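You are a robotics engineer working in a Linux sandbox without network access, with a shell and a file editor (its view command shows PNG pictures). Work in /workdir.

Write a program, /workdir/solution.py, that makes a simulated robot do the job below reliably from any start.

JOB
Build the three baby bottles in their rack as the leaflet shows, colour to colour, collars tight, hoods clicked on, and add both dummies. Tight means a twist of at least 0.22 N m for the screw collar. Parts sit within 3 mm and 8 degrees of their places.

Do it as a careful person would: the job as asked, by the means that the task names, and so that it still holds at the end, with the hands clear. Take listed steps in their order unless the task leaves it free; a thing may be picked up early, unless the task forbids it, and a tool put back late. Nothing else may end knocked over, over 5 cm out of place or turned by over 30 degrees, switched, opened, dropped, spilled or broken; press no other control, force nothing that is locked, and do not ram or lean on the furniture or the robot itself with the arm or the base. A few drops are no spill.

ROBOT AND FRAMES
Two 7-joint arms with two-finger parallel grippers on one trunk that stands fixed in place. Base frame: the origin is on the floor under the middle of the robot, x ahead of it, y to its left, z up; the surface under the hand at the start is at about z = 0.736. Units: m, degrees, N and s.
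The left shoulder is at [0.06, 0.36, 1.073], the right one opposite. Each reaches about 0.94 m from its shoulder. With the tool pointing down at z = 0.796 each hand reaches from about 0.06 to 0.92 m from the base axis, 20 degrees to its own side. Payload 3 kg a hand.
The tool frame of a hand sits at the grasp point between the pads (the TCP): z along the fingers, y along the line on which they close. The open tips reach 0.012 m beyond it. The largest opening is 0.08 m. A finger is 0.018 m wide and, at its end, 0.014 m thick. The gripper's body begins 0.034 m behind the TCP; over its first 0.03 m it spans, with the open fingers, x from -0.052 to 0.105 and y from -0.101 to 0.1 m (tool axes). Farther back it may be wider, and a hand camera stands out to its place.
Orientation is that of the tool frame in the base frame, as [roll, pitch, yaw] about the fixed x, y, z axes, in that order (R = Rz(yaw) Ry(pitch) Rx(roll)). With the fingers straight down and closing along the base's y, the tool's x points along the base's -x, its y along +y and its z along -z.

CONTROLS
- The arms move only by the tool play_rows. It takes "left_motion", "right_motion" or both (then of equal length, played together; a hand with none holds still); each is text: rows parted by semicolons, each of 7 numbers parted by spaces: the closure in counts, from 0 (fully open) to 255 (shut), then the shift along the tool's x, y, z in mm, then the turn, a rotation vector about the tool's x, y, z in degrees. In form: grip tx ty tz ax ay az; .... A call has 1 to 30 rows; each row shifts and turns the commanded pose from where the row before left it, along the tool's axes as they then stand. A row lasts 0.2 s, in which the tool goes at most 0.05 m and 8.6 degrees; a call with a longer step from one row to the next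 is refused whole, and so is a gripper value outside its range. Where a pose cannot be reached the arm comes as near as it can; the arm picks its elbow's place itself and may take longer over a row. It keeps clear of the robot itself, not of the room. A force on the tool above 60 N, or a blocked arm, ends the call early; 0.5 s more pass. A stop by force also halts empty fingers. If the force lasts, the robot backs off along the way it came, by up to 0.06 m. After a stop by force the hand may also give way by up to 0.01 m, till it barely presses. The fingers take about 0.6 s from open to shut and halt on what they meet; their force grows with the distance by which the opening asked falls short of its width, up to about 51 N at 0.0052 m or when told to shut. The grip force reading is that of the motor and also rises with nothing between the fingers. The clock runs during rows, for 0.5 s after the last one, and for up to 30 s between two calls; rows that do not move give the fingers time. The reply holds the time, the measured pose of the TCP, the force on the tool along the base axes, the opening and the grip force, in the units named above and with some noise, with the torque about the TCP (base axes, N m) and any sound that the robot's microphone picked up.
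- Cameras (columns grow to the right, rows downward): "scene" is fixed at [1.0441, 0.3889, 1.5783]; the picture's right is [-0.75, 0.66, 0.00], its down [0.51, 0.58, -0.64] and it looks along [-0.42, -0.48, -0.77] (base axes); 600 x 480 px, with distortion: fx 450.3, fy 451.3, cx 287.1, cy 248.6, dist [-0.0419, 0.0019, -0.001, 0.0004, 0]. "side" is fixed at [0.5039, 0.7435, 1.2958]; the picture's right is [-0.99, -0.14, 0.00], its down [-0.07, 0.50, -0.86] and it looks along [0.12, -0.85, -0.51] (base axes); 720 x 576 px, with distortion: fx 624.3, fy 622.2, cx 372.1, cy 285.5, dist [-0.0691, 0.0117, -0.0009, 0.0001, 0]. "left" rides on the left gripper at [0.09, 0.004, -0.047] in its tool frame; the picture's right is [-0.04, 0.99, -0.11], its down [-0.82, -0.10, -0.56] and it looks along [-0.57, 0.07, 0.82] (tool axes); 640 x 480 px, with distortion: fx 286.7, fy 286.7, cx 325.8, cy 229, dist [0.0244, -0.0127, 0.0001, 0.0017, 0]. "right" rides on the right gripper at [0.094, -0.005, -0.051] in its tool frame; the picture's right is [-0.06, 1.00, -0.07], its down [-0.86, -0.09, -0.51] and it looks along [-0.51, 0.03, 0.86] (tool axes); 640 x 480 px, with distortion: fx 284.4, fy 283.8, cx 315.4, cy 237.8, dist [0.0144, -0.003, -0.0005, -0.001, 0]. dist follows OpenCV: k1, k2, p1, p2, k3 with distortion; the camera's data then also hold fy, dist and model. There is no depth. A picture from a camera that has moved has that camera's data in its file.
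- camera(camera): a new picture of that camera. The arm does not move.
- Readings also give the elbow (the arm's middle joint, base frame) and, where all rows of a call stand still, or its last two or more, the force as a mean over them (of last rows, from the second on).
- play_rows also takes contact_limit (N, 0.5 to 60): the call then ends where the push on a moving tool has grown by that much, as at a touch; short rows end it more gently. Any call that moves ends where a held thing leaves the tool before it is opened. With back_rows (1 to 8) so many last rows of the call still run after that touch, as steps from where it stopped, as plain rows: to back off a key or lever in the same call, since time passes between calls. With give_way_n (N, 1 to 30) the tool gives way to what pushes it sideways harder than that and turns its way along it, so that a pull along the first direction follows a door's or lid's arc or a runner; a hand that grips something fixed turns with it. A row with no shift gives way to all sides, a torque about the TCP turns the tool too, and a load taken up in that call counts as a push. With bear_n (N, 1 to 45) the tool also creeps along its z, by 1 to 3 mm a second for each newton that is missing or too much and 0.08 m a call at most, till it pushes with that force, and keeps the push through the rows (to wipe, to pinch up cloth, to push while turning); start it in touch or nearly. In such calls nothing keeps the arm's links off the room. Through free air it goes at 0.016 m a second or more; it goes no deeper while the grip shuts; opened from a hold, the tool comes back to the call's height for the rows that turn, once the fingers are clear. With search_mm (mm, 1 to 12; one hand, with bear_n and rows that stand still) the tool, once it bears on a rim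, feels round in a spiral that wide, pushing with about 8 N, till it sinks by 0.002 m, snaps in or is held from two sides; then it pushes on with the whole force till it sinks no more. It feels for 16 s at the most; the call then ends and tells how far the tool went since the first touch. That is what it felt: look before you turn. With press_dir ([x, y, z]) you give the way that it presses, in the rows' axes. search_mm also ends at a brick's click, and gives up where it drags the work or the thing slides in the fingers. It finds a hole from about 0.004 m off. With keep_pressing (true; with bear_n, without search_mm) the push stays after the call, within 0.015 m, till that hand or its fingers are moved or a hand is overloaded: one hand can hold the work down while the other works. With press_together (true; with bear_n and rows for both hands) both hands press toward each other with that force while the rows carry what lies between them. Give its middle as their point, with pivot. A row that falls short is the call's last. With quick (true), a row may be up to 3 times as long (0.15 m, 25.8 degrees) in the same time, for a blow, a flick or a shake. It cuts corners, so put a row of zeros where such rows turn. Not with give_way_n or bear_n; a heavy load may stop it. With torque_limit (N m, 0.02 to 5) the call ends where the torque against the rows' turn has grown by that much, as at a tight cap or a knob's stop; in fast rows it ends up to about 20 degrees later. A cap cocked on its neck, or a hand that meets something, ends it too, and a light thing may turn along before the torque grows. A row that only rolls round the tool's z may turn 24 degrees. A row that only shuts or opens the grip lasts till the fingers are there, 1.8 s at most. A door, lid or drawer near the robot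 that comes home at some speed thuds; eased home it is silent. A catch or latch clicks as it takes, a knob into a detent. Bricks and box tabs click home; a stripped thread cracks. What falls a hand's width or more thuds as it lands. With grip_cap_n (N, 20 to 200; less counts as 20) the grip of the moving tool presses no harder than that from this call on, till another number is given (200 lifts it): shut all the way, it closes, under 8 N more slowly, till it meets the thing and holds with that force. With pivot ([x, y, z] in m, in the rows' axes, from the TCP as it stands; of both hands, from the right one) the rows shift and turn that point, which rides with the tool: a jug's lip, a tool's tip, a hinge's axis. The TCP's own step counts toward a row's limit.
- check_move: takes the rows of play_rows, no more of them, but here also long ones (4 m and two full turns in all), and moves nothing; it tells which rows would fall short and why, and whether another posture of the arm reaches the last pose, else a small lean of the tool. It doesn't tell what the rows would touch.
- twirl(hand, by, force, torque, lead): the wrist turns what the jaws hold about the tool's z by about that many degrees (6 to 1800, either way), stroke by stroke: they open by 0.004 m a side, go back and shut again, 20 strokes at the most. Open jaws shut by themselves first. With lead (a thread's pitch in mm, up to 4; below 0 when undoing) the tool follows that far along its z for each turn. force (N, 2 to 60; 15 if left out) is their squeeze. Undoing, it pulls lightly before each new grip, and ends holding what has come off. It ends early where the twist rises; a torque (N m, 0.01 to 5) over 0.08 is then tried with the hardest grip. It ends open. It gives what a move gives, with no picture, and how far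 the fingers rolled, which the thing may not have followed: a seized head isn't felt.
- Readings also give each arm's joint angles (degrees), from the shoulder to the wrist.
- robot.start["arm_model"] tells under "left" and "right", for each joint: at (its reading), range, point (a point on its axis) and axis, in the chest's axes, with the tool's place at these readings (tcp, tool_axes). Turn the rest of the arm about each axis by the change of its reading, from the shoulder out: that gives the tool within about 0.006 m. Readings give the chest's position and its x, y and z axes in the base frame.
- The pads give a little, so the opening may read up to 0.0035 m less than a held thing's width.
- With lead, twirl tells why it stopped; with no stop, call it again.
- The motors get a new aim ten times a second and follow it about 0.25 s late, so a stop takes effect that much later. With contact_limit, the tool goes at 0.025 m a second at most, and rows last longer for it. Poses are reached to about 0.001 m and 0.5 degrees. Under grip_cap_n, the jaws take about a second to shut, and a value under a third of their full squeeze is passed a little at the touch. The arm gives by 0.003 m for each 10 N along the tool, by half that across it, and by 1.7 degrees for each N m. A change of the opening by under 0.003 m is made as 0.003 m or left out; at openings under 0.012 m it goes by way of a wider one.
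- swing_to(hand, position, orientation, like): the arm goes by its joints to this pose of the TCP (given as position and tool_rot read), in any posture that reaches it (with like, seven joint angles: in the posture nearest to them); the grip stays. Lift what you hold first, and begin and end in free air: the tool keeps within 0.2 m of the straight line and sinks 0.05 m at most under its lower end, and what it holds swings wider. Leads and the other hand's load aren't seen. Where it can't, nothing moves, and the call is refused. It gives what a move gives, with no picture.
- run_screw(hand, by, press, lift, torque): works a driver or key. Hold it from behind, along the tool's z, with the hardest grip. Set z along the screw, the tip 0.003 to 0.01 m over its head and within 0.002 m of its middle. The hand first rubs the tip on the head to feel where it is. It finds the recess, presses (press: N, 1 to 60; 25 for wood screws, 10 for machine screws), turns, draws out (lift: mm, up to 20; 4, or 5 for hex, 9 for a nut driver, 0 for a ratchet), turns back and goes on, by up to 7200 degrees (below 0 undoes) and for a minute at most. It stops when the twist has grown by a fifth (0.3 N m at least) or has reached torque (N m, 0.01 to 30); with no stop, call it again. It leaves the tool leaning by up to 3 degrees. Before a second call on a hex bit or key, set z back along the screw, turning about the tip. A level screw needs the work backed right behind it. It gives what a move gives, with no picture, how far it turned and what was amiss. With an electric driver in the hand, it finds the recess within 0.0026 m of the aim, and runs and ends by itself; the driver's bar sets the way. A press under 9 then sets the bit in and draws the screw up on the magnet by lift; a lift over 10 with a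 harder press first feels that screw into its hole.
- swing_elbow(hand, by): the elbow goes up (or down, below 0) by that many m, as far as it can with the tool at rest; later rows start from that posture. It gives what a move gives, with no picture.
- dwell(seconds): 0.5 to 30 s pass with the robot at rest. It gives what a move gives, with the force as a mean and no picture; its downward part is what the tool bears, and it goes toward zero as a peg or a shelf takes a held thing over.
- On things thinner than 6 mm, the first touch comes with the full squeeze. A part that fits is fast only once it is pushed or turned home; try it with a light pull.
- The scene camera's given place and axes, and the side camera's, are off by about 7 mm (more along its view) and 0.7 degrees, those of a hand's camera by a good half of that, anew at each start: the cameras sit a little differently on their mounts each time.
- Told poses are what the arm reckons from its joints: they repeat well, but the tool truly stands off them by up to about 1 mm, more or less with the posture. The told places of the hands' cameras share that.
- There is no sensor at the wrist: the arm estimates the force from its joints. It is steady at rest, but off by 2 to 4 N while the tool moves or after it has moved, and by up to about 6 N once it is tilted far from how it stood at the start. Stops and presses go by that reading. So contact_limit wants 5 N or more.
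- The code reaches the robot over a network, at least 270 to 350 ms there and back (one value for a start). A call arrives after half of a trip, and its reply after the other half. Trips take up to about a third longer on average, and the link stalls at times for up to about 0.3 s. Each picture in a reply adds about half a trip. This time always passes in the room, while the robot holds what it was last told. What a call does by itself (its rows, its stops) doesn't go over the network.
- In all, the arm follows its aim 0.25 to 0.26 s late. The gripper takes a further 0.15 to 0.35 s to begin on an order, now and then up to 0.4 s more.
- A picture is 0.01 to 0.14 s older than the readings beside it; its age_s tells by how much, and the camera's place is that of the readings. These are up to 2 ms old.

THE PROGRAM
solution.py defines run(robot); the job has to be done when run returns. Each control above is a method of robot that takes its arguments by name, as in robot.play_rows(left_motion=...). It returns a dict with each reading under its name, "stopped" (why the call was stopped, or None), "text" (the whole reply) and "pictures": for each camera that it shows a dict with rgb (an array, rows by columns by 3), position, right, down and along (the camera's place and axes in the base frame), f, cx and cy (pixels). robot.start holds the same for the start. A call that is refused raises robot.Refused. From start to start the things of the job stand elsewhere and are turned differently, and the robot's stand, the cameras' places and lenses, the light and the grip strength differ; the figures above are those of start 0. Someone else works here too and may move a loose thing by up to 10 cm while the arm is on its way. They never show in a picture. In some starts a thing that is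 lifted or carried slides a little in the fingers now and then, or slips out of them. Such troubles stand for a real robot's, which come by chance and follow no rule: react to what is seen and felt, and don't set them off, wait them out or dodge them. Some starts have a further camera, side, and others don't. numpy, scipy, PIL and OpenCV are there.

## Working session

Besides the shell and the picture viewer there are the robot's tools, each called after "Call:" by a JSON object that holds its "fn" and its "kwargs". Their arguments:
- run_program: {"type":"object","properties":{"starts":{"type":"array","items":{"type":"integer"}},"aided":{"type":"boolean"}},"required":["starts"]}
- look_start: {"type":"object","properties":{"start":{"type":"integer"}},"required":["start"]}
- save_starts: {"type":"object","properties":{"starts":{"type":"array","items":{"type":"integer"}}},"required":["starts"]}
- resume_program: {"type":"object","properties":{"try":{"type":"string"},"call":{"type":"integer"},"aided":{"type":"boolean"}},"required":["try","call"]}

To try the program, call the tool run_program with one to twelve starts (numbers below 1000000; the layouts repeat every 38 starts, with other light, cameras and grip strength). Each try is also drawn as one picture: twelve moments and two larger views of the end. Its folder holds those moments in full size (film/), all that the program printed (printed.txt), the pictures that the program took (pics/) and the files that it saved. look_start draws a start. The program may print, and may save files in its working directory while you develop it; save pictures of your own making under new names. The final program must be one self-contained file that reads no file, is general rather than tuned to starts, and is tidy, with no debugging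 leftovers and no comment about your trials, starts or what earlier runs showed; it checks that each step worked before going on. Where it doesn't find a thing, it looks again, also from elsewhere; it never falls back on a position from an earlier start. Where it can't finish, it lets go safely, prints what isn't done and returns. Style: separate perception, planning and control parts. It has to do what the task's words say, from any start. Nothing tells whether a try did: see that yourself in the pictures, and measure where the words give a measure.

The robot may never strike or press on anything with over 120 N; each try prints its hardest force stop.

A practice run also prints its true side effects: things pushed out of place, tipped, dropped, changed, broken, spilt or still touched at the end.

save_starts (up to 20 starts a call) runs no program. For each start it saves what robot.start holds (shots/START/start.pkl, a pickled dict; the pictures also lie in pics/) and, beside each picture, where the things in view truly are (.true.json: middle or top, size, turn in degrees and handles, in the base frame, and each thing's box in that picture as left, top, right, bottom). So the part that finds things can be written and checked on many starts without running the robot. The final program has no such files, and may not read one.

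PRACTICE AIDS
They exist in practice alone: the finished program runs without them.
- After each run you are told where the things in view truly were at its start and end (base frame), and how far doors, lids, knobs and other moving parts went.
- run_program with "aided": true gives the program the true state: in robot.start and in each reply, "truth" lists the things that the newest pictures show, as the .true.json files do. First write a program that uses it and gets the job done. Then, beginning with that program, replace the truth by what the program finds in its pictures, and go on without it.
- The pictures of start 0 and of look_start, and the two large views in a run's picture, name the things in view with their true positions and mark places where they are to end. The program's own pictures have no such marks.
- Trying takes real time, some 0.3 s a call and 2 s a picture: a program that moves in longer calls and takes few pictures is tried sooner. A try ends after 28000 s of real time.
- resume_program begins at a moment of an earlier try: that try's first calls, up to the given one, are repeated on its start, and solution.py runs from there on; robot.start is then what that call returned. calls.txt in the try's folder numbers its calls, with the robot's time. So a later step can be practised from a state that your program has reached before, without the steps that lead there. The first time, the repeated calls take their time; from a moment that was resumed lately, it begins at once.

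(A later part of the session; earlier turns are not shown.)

```bash
cd /workdir && ls && wc -l src/* dev/*.py
```

```text
dev
pics
runs
shots
solution.py
src
start0
    80 src/p0_head.py
   223 src/p1a_shapes.py
   309 src/p1b_view.py
   280 src/p1c_find.py
    78 src/p2a_arm.py
   296 src/p2b_plan.py
   106 src/p3_hand.py
   306 src/p4_job.py
    35 dev/base0.py
     5 dev/build.py
    14 dev/cal.py
    45 dev/cal2.py
    29 dev/col.py
  1610 dev/cur.py
    71 dev/devtail.py
    73 dev/ds.py
    15 dev/e1.py
    31 dev/e2.py
    23 dev/e3.py
    10 dev/e4.py
    10 dev/e5.py
    25 dev/e6.py
    51 dev/e7.py
    23 dev/e8.py
    17 dev/fallen.py
    13 dev/h.py
    17 dev/handm.py
    24 dev/leaf.py
    14 dev/mont.py
    15 dev/ortho.py
    15 dev/prof.py
    31 dev/prof2.py
    10 dev/s2.py
     8 dev/st.py
    24 dev/survey.py
    16 dev/t1.py
    37 dev/t2.py
    22 dev/t3.py
    13 dev/t4.py
    29 dev/t5.py
    39 dev/t6.py
    19 dev/t7.py
    12 dev/t8.py
    18 dev/t9.py
    11 dev/tri.py
     7 dev/truth.py
    53 dev/vis0.py
  4212 total
```

```bash
cd /workdir && cat src/p0_head.py src/p1a_shapes.py
```

```text
"""Builds three baby bottles in their rack and adds both dummies.

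Lengths are in mm, angles in degrees and poses are 4 x 4 matrices in the base frame.
The file runs from shapes over perception, planning and control to the job itself.
"""
import copy
import itertools
from dataclasses import dataclass, replace
from functools import cache, cached_property

import cv2
import numpy as np
from scipy import ndimage
from scipy.spatial.transform import Rotation


class Setback(Exception):
    """A step did not work out; the job looks again and tries anew."""


# ----------------------------------------------------------------------------------------------
# Geometry (all of it also takes stacks of poses)
# ----------------------------------------------------------------------------------------------

def norm(vectors):
    return np.linalg.norm(vectors, axis=-1)


def unit(vectors):
    return vectors / (norm(vectors)[..., None] + 1e-12)


def frame(position=(0, 0, 0), rotation=np.eye(3)):
    position, rotation = np.asarray(position, float), np.asarray(rotation, float)
    pose = np.zeros(np.broadcast_shapes(position.shape[:-1], rotation.shape[:-2]) + (4, 4))
    pose[..., :3, :3], pose[..., :3, 3], pose[..., 3, 3] = rotation, position, 1
    return pose


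def shift(x=0, y=0, z=0):
    return frame(np.stack(np.broadcast_arrays(x, y, z), -1))


def rotation(vector):
    return Rotation.from_rotvec(vector, degrees=True).as_matrix()


def turn(axis, angle):
    return frame(rotation=rotation(np.multiply.outer(angle, np.eye(3)["xyz".index(axis)])))


def motion(step):
    """The pose change given by a shift and a rotation vector."""
    return frame(step[..., :3], rotation(step[..., 3:]))


def step_between(start, end):
    """The shift and rotation vector, in the axes of start, that lead to end."""
    change = np.linalg.inv(start) @ end
    return np.concatenate([change[..., :3, 3], Rotation.from_matrix(change[..., :3, :3]).as_rotvec(degrees=True)], -1)


def apply(pose, points):
    return np.asarray(points, float) @ np.swapaxes(pose[..., :3, :3], -1, -2) + pose[..., None, :3, 3]


def squared_up(axes):
    left, _, right = np.linalg.svd(axes)
    return left @ right


def tilt_of(pose):
    return np.degrees(np.arccos(np.clip(pose[..., 2, 2], -1, 1)))


def combinations(*values):
    return np.array(list(itertools.product(*values)), float).T


DOWN = frame(rotation=np.diag([-1, 1, -1]))


# ----------------------------------------------------------------------------------------------
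# Shapes
# ----------------------------------------------------------------------------------------------

BLUE, GREEN, YELLOW, ORANGE, PINK, GREY, WHITE, TABLE, PALE, DARK, OWN, ANY = range(12)
COLOUR_NAMES = {BLUE: "blue ", GREEN: "green ", YELLOW: "yellow "}


def revolve(radial, axial, angles):
    return np.stack(np.broadcast_arrays(radial * np.cos(angles), radial * np.sin(angles), axial), -1)


def evenly(start, end, spacing, least=1):
    count = max(least, round(abs(end - start) / spacing))
    return start + (np.arange(count) + 0.5) * (end - start) / count


class Lathe:
    """A turned solid, given by corners (radius, height, paint up to the next corner)."""

    def __init__(self, corners, at=(0, 0, 0)):
        self.at, corners = np.array(at, float), np.array(corners, float)
        self.starts, self.sides = corners[:-1, :2], np.diff(corners[:, :2], axis=0)
        normals = unit(self.sides[:, ::-1] * [1, -1])
        creases, skin, self.flanks = [], [], []
        for index, (start, side, normal) in enumerate(zip(self.starts, self.sides, normals)):
            if index:
                angles = evenly(0, 2 * np.pi, 2.5 / start[0], 12)
                creases.append(np.stack([self.at + revolve(*start, angles), revolve(1, 0, angles + np.pi / 2),
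                                         revolve(*normals[index - 1], angles), revolve(*normal, angles)], 1))
            if abs(normal[0]) > 0.15:
                self.flanks += [(*(start + share * side), *normal) for share in evenly(0, 1, 2.5 / norm(side))]
            for share in evenly(0, 1, 5 / norm(side)):
                radius, height = start + share * side
                angles = evenly(0, 2 * np.pi, 5 / radius, 6)
                skin.append(np.column_stack([self.at + revolve(radius, height, angles), revolve(*normal, angles),
                                             np.full(len(angles), corners[index, 2])]))
        self.creases, self.skin, self.flanks = np.concatenate(creases), np.concatenate(skin), np.array(self.flanks)

    def grazed(self, eye):
        """Points and tangents where the line of sight grazes the round flanks."""
        eye = eye - self.at
        radius, height, outward, upward = self.flanks.T
        cosine = (radius - upward * (eye[2] - height) / outward) / (norm(eye[:2]) + 1e-9)
        radius, height, outward, upward = self.flanks[abs(cosine) < 1].T
        angles = np.arctan2(eye[1], eye[0]) + np.outer([-1, 1], np.arccos(cosine[abs(cosine) < 1]))
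        return np.stack([self.at + revolve(radius, height, angles), revolve(-upward, outward, angles)], 2).reshape(-1, 2, 3)

    def hides(self, points, eye):
        rays, points = unit(eye - points), points - self.at
        rise = np.where(abs(self.sides[:, 1]) < 0.01, 0.01, self.sides[:, 1])
        slope = self.sides[:, 0] / rise
        radius, growth = self.starts[:, 0] + slope * (points[:, 2:] - self.starts[:, 1]), slope * rays[:, 2:]
        square = (rays[:, :2] ** 2).sum(1, keepdims=True) - growth ** 2 + 1e-12
        linear = (points[:, :2] * rays[:, :2]).sum(1, keepdims=True) - radius * growth
        root = linear ** 2 - square * ((points[:, :2] ** 2).sum(1, keepdims=True) - radius ** 2)
        way = (np.multiply.outer([-1, 1], np.sqrt(abs(root))) - linear) / square
        share = (points[:, 2:] + way * rays[:, 2:] - self.starts[:, 1]) / rise
        return ((root > 0) & (way > 0.5) & (abs(share - 0.5) <= 0.5)).any((0, 2))


class Block:
    """A cuboid, given by its spans along x, y and z."""

    def __init__(self, *spans, paint=ANY):
        self.spans, self.paint = np.sort(np.array(spans, float)), paint
        self.corners = combinations(*self.spans).T

    def grid(self, fixed, spacing):
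        return combinations(*[[span[fixed[axis]]] if axis in fixed else evenly(*span, spacing)
                              for axis, span in enumerate(self.spans)]).T

    @cached_property
    def creases(self):
        axes = np.eye(3)
        return np.concatenate([
            np.stack(np.broadcast_arrays(self.grid({one: first, other: second}, 6), axes[3 - one - other],
                                         (2 * first - 1) * axes[one], (2 * second - 1) * axes[other]), 1)
            for one, other in ((0, 1), (0, 2), (1, 2)) for first in (0, 1) for second in (0, 1)])

    @cached_property
    def skin(self):
        return np.array([(*point, *((2 * end - 1) * np.eye(3)[axis]), self.paint)
                         for axis in range(3) for end in (0, 1) for point in self.grid({axis: end}, 12)])

    def grazed(self, eye):
        return np.zeros((0, 2, 3))

    def hides(self, points, eye):
        ways = np.sort((self.spans - points[..., None]) / (unit(eye - points)[..., None] + 1e-12))
        enters, leaves = ways[..., 0].max(1), ways[..., 1].min(1)
        return (leaves > np.maximum(enters, 0.5)) & (enters < norm(eye - points))

    def distance(self, points):
        beyond = abs(points - self.spans.mean(1)) - np.diff(self.spans)[:, 0] / 2
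        return norm(np.maximum(beyond, 0)) + np.minimum(beyond.max(-1), 0)


class Shape:
    def __init__(self, *solids):
        self.solids = solids
        self.creases = np.concatenate([solid.creases for solid in solids])
        self.sharp = (self.creases[:, 2] * self.creases[:, 3]).sum(1) < 0.82
        skin = np.concatenate([solid.skin for solid in solids])
        self.points, self.normals, self.paints = skin[:, :3], skin[:, 3:6], skin[:, 6].astype(int)
        self.height, self.radius = self.creases[:, 0, 2].max(), norm(self.creases[:, 0, :2]).max()

    def hides(self, points, eye):
        return np.any([solid.hides(points, eye) for solid in self.solids], 0)

    def outline(self, eye):
        """Pairs of points, 0.1 mm apart, along all the edges that the eye can see."""
        facing = np.einsum("nkj,nj->nk", self.creases[:, 2:], eye - self.creases[:, 0]) > 0
        shown = np.where(self.sharp, facing.any(1), facing[:, 0] ^ facing[:, 1])
        edges = np.concatenate([self.creases[shown, :2]] + [solid.grazed(eye) for solid in self.solids])
        edges = edges[~self.hides(edges[:, 0], eye)]
        return np.stack([edges[:, 0], edges[:, 0] + 0.1 * edges[:, 1]])


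def tube(outer, inner, height, paint, at):
    return Lathe([(outer + 0.5, 0, ANY), (outer, 0, paint), (outer, height, paint), (inner, height, ANY),
                  (inner, 0, ANY), (inner - 0.5, 0, ANY)], at)


PLATE = 6.3
RINGS = {BLUE: (-90, 21, PLATE), GREEN: (0, 21, PLATE), YELLOW: (90, 21, PLATE)}
POSTS = [(-45, -33, PLATE), (45, -33, PLATE)]
LEAFLET_LEAN = 62
SHAPES = {
    "bottle": Shape(Lathe([(0, 0, ANY), (25, 0, ANY), (25, 80, ANY), (23, 86.1, ANY), (17.7, 90.3, ANY),
                           (17.6, 104.5, ANY), (14.7, 104.5, ANY), (14.7, 90, ANY)]),
                    Lathe([(25, 49.2, ANY), (25.1, 49.2, OWN), (25.1, 75.9, ANY), (25, 75.9, ANY)])),
    "vent": Shape(Lathe([(0, 0, ANY), (4.7, 0, PALE), (4.8, 39, PALE), (13.8, 39, PALE), (13.9, 44.5, ANY),
                         (16.9, 44.7, ANY), (16.9, 47.9, PALE), (6.3, 47.9, PALE), (6.4, 58.3, ANY),
                         (5, 60.2, PALE), (0, 60.4, ANY)])),
    "teat": Shape(Lathe([(0, 0, ORANGE), (17.3, 0, ANY), (17.3, 1.8, ORANGE), (12.6, 1.8, ORANGE),
                         (12.6, 10.4, ORANGE), (10.5, 17.1, ORANGE), (5.2, 24.1, ORANGE), (5.9, 31, ORANGE),
                         (4.2, 36.3, ORANGE), (0, 36.8, ANY)])),
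    "collar": Shape(Lathe([(0, 0, DARK), (18, 0.1, ANY), (18, 0, OWN), (22.4, 0, OWN), (22.4, 16.5, OWN),
                           (19.4, 17.3, OWN), (19.4, 24.1, OWN), (13.2, 24.1, ANY), (13.2, 24, DARK), (0, 24, ANY)])),
    "hood": Shape(Lathe([(0, 0, DARK), (19.7, 0.1, ANY), (19.7, 0, OWN), (22.4, 0, OWN), (22.4, 16.6, OWN),
                         (20.5, 30.1, OWN), (15, 37.3, OWN), (0, 37.3, ANY)])),
    "dummy": Shape(Lathe([(0, 0, ORANGE), (3.1, 0, ORANGE), (6.1, 2.1, ORANGE), (6.6, 7.9, ORANGE),
                          (4.4, 20, ORANGE), (4.5, 24, PINK), (20.1, 24.5, ANY), (20.1, 27.5, PINK),
                          (8.2, 28.7, PALE), (8.4, 38.4, PALE), (6.6, 42, PALE), (0, 42.3, ANY)])),
    "rack": Shape(Block((-127.3, 127.3), (-60.4, 60.4), (2, PLATE), paint=WHITE),
                  *[tube(29.8, 25.7, 20.7, colour, at) for colour, at in RINGS.items()],
                  *[tube(10.9, 7.2, 28.2, ANY, at) for at in POSTS]),
    "strip": Shape(Block((-137.5, 137.5), (-27.6, 27.6), (0, 3.7)),
                   *[tube(8.7, 5.7, 40.5, ANY, (x, 0, 3.7)) for x in (-114, -57, 0)],
                   *[tube(10.8, 7.1, 29, ANY, (x, 0, 3.7)) for x in (57, 114)]),
    "leaflet": Shape(Block((0, 305), (-216, 216), (-0.5, 0), paint=WHITE)),
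}
PAINTS = {"vent": GREY, "teat": ORANGE, "dummy": PINK}
SEAT_HEIGHTS = {"bottle": PLATE, "vent": 66.2, "teat": 114.3, "collar": 99.2, "hood": 117, "dummy": 9.8}
THREAD_START = 105.5
BULGE = np.array([-0.2, 1, 0])  # how a squashed teat's three sizes go with its width
GUIDES = {"vent": "bottle", "teat": "vent", "collar": "bottle", "hood": "collar"}  # what each part centres on
FALLEN_TILTS = {"bottle": (90,), "vent": (75, 132), "teat": (110,), "collar": (90,), "hood": (92,), "dummy": (60, 131)}


def hand_blocks(gap):
    """The finger tips, finger roots, palm, housing, camera and wrist in the tool frame."""
    fingers = [Block((-width, width), (side * gap / 2, side * (gap / 2 + thickness)), span)
               for width, thickness, span in ((9, 14, (-10, 12)), (11, 27, (-34, -10))) for side in (-1, 1)]
    return fingers + [Block((-20, 20), (-103, 103), (-60, -34)), Block((-25, 25), (-104, 104), (-100, -60)),
                      Block((-33, 33), (-104, 104), (-145, -100)), Block((-53, -25), (-16, 16), (-84, -41)),
                      Block((25, 80), (-8, 8), (-90, -55)), Block((68, 112), (-24, 24), (-76, -28)),
                      Block((-46, 46), (-46, 46), (-260, -110))]


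@dataclass(eq=False)
class Body:
    kind: str
    pose: np.ndarray
    scale: float = 1.0
    colour: int = ANY
    squash: float = 1.0  # what a grip leaves of its width along y

    @property
    def stretch(self):
        return self.scale * self.squash ** BULGE

    @property
    def shape(self):
        return SHAPES[self.kind]

    @property
    def name(self):
        return COLOUR_NAMES.get(self.colour, "") + self.kind

    @property
    def placing(self):
        return self.pose * [*self.stretch, 1]

    @property
    def centre(self):
        return self.at(self.shape.height / 2)

    @property
    def size(self):
        return self.scale * np.hypot(self.shape.radius, self.shape.height / 2)

    @property
    def points(self):
        return apply(self.placing, self.shape.points)

    def at(self, height):
        return self.pose[:3, 3] + self.scale * height * self.pose[:3, 2]

    def local(self, points):
        return (points - self.pose[:3, 3]) @ self.pose[:3, :3] / self.stretch

    def hides(self, points, eye):
        hidden = norm(np.cross(unit(points - eye), self.centre - eye)) < self.size
        if hidden.any():
            hidden[hidden] = self.shape.hides(self.local(points[hidden]), self.local(eye))
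        return hidden

    def moved(self, change):
        return replace(self, pose=change @ self.pose)
```

```bash
cd /workdir && cat src/p1b_view.py
```

```text
# ----------------------------------------------------------------------------------------------
# Perception
# ----------------------------------------------------------------------------------------------

CHROMAS = np.float32([(-0.46, -0.29), (-0.22, 0.33), (0.4, 0.45), (0.39, 0.27), (0.23, -0.1), (-0.11, -0.045),
                      (0, 0), (-0.32, -0.03)])  # from BLUE to TABLE, under white light
CONVINCING = 0.28  # the likeness from which a thing counts as seen
FINGER, OUTSIDE = 1, 2  # what may cover a pixel
TABLE_LEVEL = 738  # only a first guess; the rack tells the true height


def camera_pose(picture):
    return frame(1000 * np.array(picture["position"]),
                 squared_up(np.array([picture["right"], picture["down"], picture["along"]]).T))


def chroma(rgb):
    """Hue and saturation as a point in a plane."""
    return rgb @ np.float32([[1, 0], [-0.5, 0.866], [-0.5, -0.866]]) / (rgb.max(-1, keepdims=True) + 8)


def sample(image, pixels):
    count = pixels.size // 2
    sheet = np.resize(np.float32(pixels), (count // 64 + 1, 64, 2))
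    values = cv2.remap(image, sheet, None, cv2.INTER_CUBIC, borderMode=cv2.BORDER_REPLICATE)
    return values.reshape(-1, 3)[:count].reshape(pixels.shape[:-1] + (3,))


class Camera:
    """A hand camera; its true mount and its colour cast are measured on the rack."""

    def __init__(self, picture, tool):
        self.told_mount = self.mount = np.linalg.inv(tool) @ camera_pose(picture)
        self.focal = np.array([picture["f"], picture.get("fy", picture["f"])])
        self.middle = np.array([picture["cx"], picture["cy"]])
        self.distortion = np.array(picture.get("dist", np.zeros(5)))
        self.size = np.array(picture["rgb"].shape[1::-1])
        self.gains, self.chromas = np.ones(3, np.float32), CHROMAS.copy()

    def balance(self, white, table):
        self.gains = np.float32(white.mean() / white)
        shades = chroma(table * self.gains)
        self.chromas[TABLE] = np.median(shades[shades[:, 0] <= np.percentile(shades[:, 0], 50)], 0)

    def classify(self, image):
        """For each pixel, how likely each colour from BLUE to DARK is, from 0 to 255."""
        steps = np.arange(-100, 101) / 100
        likelihood = np.exp(-norm(combinations(steps, steps).T[:, None] - self.chromas) / 0.025)
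        chances = likelihood / (likelihood.sum(1, keepdims=True) + 3e-5)
        chances = np.column_stack([chances, chances[:, GREY] + chances[:, WHITE]]).reshape(201, 201, -1)
        shade, value = np.int32(100.5 + 100 * chroma(image * self.gains)), image.max(-1)
        dark = (2.5 - 4 * value / np.median(value)).clip(0, 1)
        return np.dstack([np.uint8(255 * chances)[shade[..., 0], shade[..., 1]], np.uint8(255 * dark)])

    def project(self, points):
        flat = points[..., :2] / np.maximum(points[..., 2:], 1)
        square = np.minimum((flat ** 2).sum(-1, keepdims=True), 2.5)
        radial, skew = self.distortion[:2], self.distortion[[3, 2]]
        stretch = 1 + square * (radial[0] + square * radial[1]) + 2 * (flat.clip(-2, 2) @ skew)[..., None]
        return (flat * stretch + square * skew) * self.focal + self.middle


def edge_layers(image):
    """For each pixel, how clearly an edge runs in each of twelve directions, from 0 to 255."""
    right, down = (cv2.Sobel(image, -1, *order, scale=0.25) for order in ((1, 0), (0, 1)))
    xx, xy, yy = (product.sum(-1) for product in (right * right, right * down, down * down))
    layers = []
    for cosine, sine in np.float32(revolve(1, 0, np.arange(12) * np.pi / 12)[:, :2]):
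        along = xx * cosine ** 2 + 2 * xy * cosine * sine + yy * sine ** 2
        layers.append(np.uint8(255 * ((xx + yy - 4 * along) / (xx + yy + 2 * along + 150)).clip(0, 1)))
    return np.dstack(layers)


class View:
    def __init__(self, camera, picture, gap):
        self.camera, self.gap, self.fingers = camera, gap, hand_blocks(gap)[:5]
        self.tool = camera_pose(picture) @ np.linalg.inv(camera.told_mount)
        self.image = cv2.GaussianBlur(np.float32(picture["rgb"]), (0, 0), 0.7)
        self.edges = edge_layers(self.image)
        self.develop()

    def develop(self):
        """Works out what depends on the camera's calibration: the colours, and what the fingers cover."""
        self.paints = self.camera.classify(self.image)
        self.covered = np.pad(np.zeros(self.camera.size[::-1] - 8, np.uint8), 4, constant_values=OUTSIDE)
        for block in self.fingers:
            corners = apply(np.linalg.inv(self.camera.mount), combinations(*(block.spans + [-1, 1])).T)
            cv2.fillConvexPoly(self.covered[4:-4, 4:-4], cv2.convexHull(np.int32(self.camera.project(corners) - 4)), FINGER)

    @property
    def pose(self):
        return self.tool @ self.camera.mount

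    @property
    def eye(self):
        return self.pose[:3, 3]

    def project(self, points):
        pose = self.pose
        return self.camera.project((points - pose[:3, 3]) @ pose[:3, :3])

    def cells(self, pixels):
        cells = (pixels + 0.5).clip(0, self.camera.size - 1).astype(int)
        return cells[..., 1], cells[..., 0]

    def shows(self, points, others=()):
        cover = self.covered[self.cells(self.project(points))]
        shown, in_hand = cover == 0, (cover == FINGER) & (norm(points - self.tool[:3, 3]) < 45)
        if in_hand.any():
            local = apply(np.linalg.inv(self.tool), points[in_hand])
            shown[in_hand] = ~np.any([block.hides(local, self.camera.mount[:3, 3]) for block in self.fingers], 0)
        for other in others:
            shown[shown] = ~other.hides(points[shown], self.eye)
        return shown

    def colours(self, points):
        return sample(self.image, self.project(points)).clip(0)

    def pixels_per_mm(self, point):
        return self.camera.focal[0] / max(30, (point - self.eye) @ self.pose[:3, 2])

    def outline(self, body, others):
        outline = body.shape.outline(body.local(self.eye))
        return outline[:, self.shows(apply(body.placing, outline[0]), others)]

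    def edges_near(self, outline, reach):
        """For each outline point: the nearest edge in the picture, its normal and its weight."""
        pixels, ahead = self.project(outline)
        along = unit(ahead - pixels)
        normals = along[:, ::-1] * [1, -1]
        offsets = np.arange(-np.ceil(2 * reach + 1.5), np.ceil(2 * reach + 1.5) + 0.1, 0.5)
        line = pixels[:, None] + offsets[:, None] * normals[:, None]
        profile = sum(sample(self.image, line + aside * along[:, None]) for aside in (-1, 0, 1)) / 3
        slope = norm(profile[:, 2:] - profile[:, :-2])
        before, here, after = slope[:, :-2], slope[:, 1:-1], slope[:, 2:]
        merit = (here >= before) * (here > after) * here / (here + 8) * np.exp(-(offsets[2:-2] / reach) ** 2 / 2)
        best = np.arange(len(pixels)), merit.argmax(1)
        bend = np.minimum(before[best] - 2 * here[best] + after[best], -1e-3)
        offset = offsets[2:-2][best[1]] + (0.25 * (before[best] - after[best]) / bend).clip(-0.5, 0.5)
        return pixels + offset[:, None] * normals, normals, (merit[best] > 0) / (1 + 36 / (here[best] ** 2 + 1e-6))


def fit(build, spread, views, reaches, others=()):
    """The body build(values) whose outline lies best on the pictures' edges.

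    The values are expected within about +-spread; reaches tells, round by round, how far to seek an edge.
    """
    spread = np.array(spread, float)
    values, nudges = np.zeros(len(spread)), np.diag(spread)[spread > 0]
    for reach in reaches:
        body, sights, trust, width = build(values), [], [], []
        for view in views:
            outline = view.outline(body, others)
            if outline.shape[1] > 8:
                pixels = max(1, reach * view.pixels_per_mm(body.centre))
                edges, normals, weights = view.edges_near(apply(body.placing, outline), pixels)
                sights.append((view, outline[0], edges, normals))
                trust.extend(weights)
                width.extend([pixels / 2] * len(weights))
        if not sights:
            break

        def misses(trial):
            placing = build(trial).placing
            return np.concatenate([((view.project(apply(placing, points)) - edges) * normals).sum(1)
                                   for view, points, edges, normals in sights])

        miss = misses(values)
        slopes = np.array([misses(values + nudge / 100) - miss for nudge in nudges]) * 100
        step = np.zeros(len(nudges))
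        for _ in range(4):
            weighted = slopes * trust / (1 + ((miss + step @ slopes) / width) ** 2)
            step = -np.linalg.solve(weighted @ slopes.T + 5 * np.eye(len(step)),
                                    weighted @ miss + 5 * values[spread > 0] / spread[spread > 0])
        values = values + step @ nudges
    return build(values)


def refine(body, spread, views, reaches, others=(), about=None):
    """Fits the body's pose; spread bounds its shifts and turns in the frame 'about' (else round its centre)."""
    about = frame(body.centre) if about is None else about
    back = np.linalg.inv(about)
    return fit(lambda values: body.moved(about @ motion(values) @ back), spread, views, reaches, others)


def edge_match(body, views, others=(), shifts=np.zeros(3)):
    """The share of the body's outline that runs along edges in the pictures."""
    right, total = 0, 8
    for view in views:
        pixels, ahead = view.project(apply(body.placing, view.outline(body, others)))
        directions = np.round(np.arctan2(*(ahead - pixels).T[::-1]) * 12 / np.pi).astype(int) % 12
        slide = view.project(body.centre + shifts) - view.project(body.centre)
        right += view.edges[(*view.cells(pixels + slide[..., None, :]), directions)].sum(-1) / 255
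        total += len(pixels)
    return right / total


def paint_match(body, views, others=(), shifts=np.zeros(3)):
    """The share of the body's visible skin that has its proper colour; small patches count for more."""
    right, total, points = 0, 1e-6, body.points
    paints = np.where(body.shape.paints == OWN, body.colour, body.shape.paints)
    for view in views:
        facing = (body.shape.normals * unit(body.local(view.eye) - body.shape.points)).sum(1)
        seen = np.flatnonzero((facing > 0.1) & (paints != ANY))
        seen = seen[view.shows(points[seen], [body, *others])]
        weights = facing[seen] / np.sqrt(np.bincount(paints[seen], facing[seen])[paints[seen]] + 3)
        slide = view.project(body.centre + shifts) - view.project(body.centre)
        right += view.paints[(*view.cells(view.project(points[seen]) + slide[..., None, :]), paints[seen])] @ weights
        total += 255 * weights.sum()
    return right / total


def likeness(body, views, others=(), shifts=np.zeros(3)):
    return edge_match(body, views, others, shifts) * paint_match(body, views, others, shifts)


def slid(body, distance, views, others=()):
    """The likeness and the body after it is slid over the table to where it matches best."""
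    steps = np.arange(-distance, distance + 0.1, 2)
    shifts = combinations(steps, steps, [0]).T
    scores = likeness(body, views, others, shifts)
    return scores.max(), body.moved(frame(shifts[scores.argmax()]))


class Chart:
    """What several views agree on over a patch of the table."""
    CELL = 5

    def __init__(self, views, middle, half_sizes):
        self.views = views
        self.cells = np.stack(np.meshgrid(*[at + np.arange(-half, half + 1, self.CELL)
                                            for at, half in zip(middle, half_sizes)], indexing="ij"), -1)

    def votes(self, level):
        """For each cell at that height: the votes for each colour, and how many views cast them."""
        points = np.insert(self.cells.reshape(-1, 2), 2, level, 1)
        votes, voters = np.zeros((len(points), DARK + 1)), np.zeros(len(points))
        for view in self.views:
            shown = np.flatnonzero(norm(points - view.eye) < 640)
            shown = shown[view.shows(points[shown])]
            votes[shown] += view.paints[view.cells(view.project(points[shown]))] / 255
            voters[shown] += 1
        return votes.reshape(self.cells.shape[:2] + (-1,)), voters.reshape(self.cells.shape[:2] + (1,))

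    def colours(self, level):
        votes, voters = self.votes(level)
        return votes / (voters + 0.5)

    def bare(self, level):
        """1 where some view has seen the bare table."""
        votes, voters = self.votes(level)
        return (votes[..., TABLE] / (0.6 + 0.25 * voters[..., 0])).clip(0, 1)

    def best_place(self, marks, yaws, level):
        """The pose at which the marks (layer, points) gather the most."""
        best = []
        for yaw in yaws:
            score = 0
            for layer, points in marks:
                stencil = np.zeros((121, 121))
                np.add.at(stencil, tuple(np.int32(apply(turn("z", yaw), points)[:, :2].T / self.CELL + 60.5)), 1)
                score = score + cv2.filter2D(layer, -1, stencil / len(points), borderType=cv2.BORDER_CONSTANT)
            best.append((score.max(), yaw, *self.cells.reshape(-1, 2)[score.argmax()]))
        _, yaw, x, y = max(best)
        return shift(x, y, level) @ turn("z", yaw)

    def peaks(self, level, colours):
        """(strength, colour, point) for each blob of these colours."""
        heights = level + np.arange(8, 75, 11)
        volume, peaks = np.stack([self.colours(height) for height in heights], 2), []
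        for colour in colours:
            blobs = ndimage.gaussian_filter(volume[..., colour], (2.2, 2.2, 0.4) if colour <= YELLOW else (1.5, 1.5, 0.4))
            for row, column, layer in np.argwhere((blobs == ndimage.maximum_filter(blobs, (7, 7, 5))) & (blobs > 0.18)):
                peaks.append((blobs[row, column, layer], colour, np.append(self.cells[row, column], heights[layer])))
        return sorted(peaks, key=lambda peak: -peak[0])


def patch(x_span, y_span):
    return combinations(evenly(*x_span, 5), evenly(*y_span, 5), [0]).T


def border(half_length, half_width):
    points = patch((-half_length - 15, half_length + 15), (-half_width - 15, half_width + 15))
    return points[(abs(points[:, :2]) > [half_length, half_width]).any(1)]


def spot_rack(chart, level):
    plate, rings = chart.colours(level + PLATE), chart.colours(level + 20)
    marks = [(rings[..., colour], at + revolve(np.array([[24], [28], [32]]), 0, np.arange(40) / 6.37).reshape(-1, 3))
             for colour, at in RINGS.items()]
    marks += [(plate[..., WHITE], patch((-115, 115), (-55, -10))), (plate[..., TABLE], border(135, 66))]
    return Body("rack", chart.best_place(marks, range(0, 360, 5), level))


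def resized(body, values):
    return replace(body, pose=body.pose @ shift(*values[:3]) @ turn("z", values[3]), scale=body.scale + values[4])


def calibrate(rack, views, cameras):
    """Fits the rack's pose and size together with the cameras' mounts."""
    def build(values):
        for camera, change in zip(cameras, values[5:].reshape(-1, 6)):
            camera.mount = camera.told_mount @ motion(change)
        return resized(rack, values)

    return fit(build, [10, 10, 10, 4, 0.06] + [4, 4, 6, 0.5, 0.5, 0.5] * len(cameras),
               [view for view in views if norm(view.eye - rack.centre) < 540], (9, 9, 6, 6, 4, 3, 2, 1.5, 1, 1))
```

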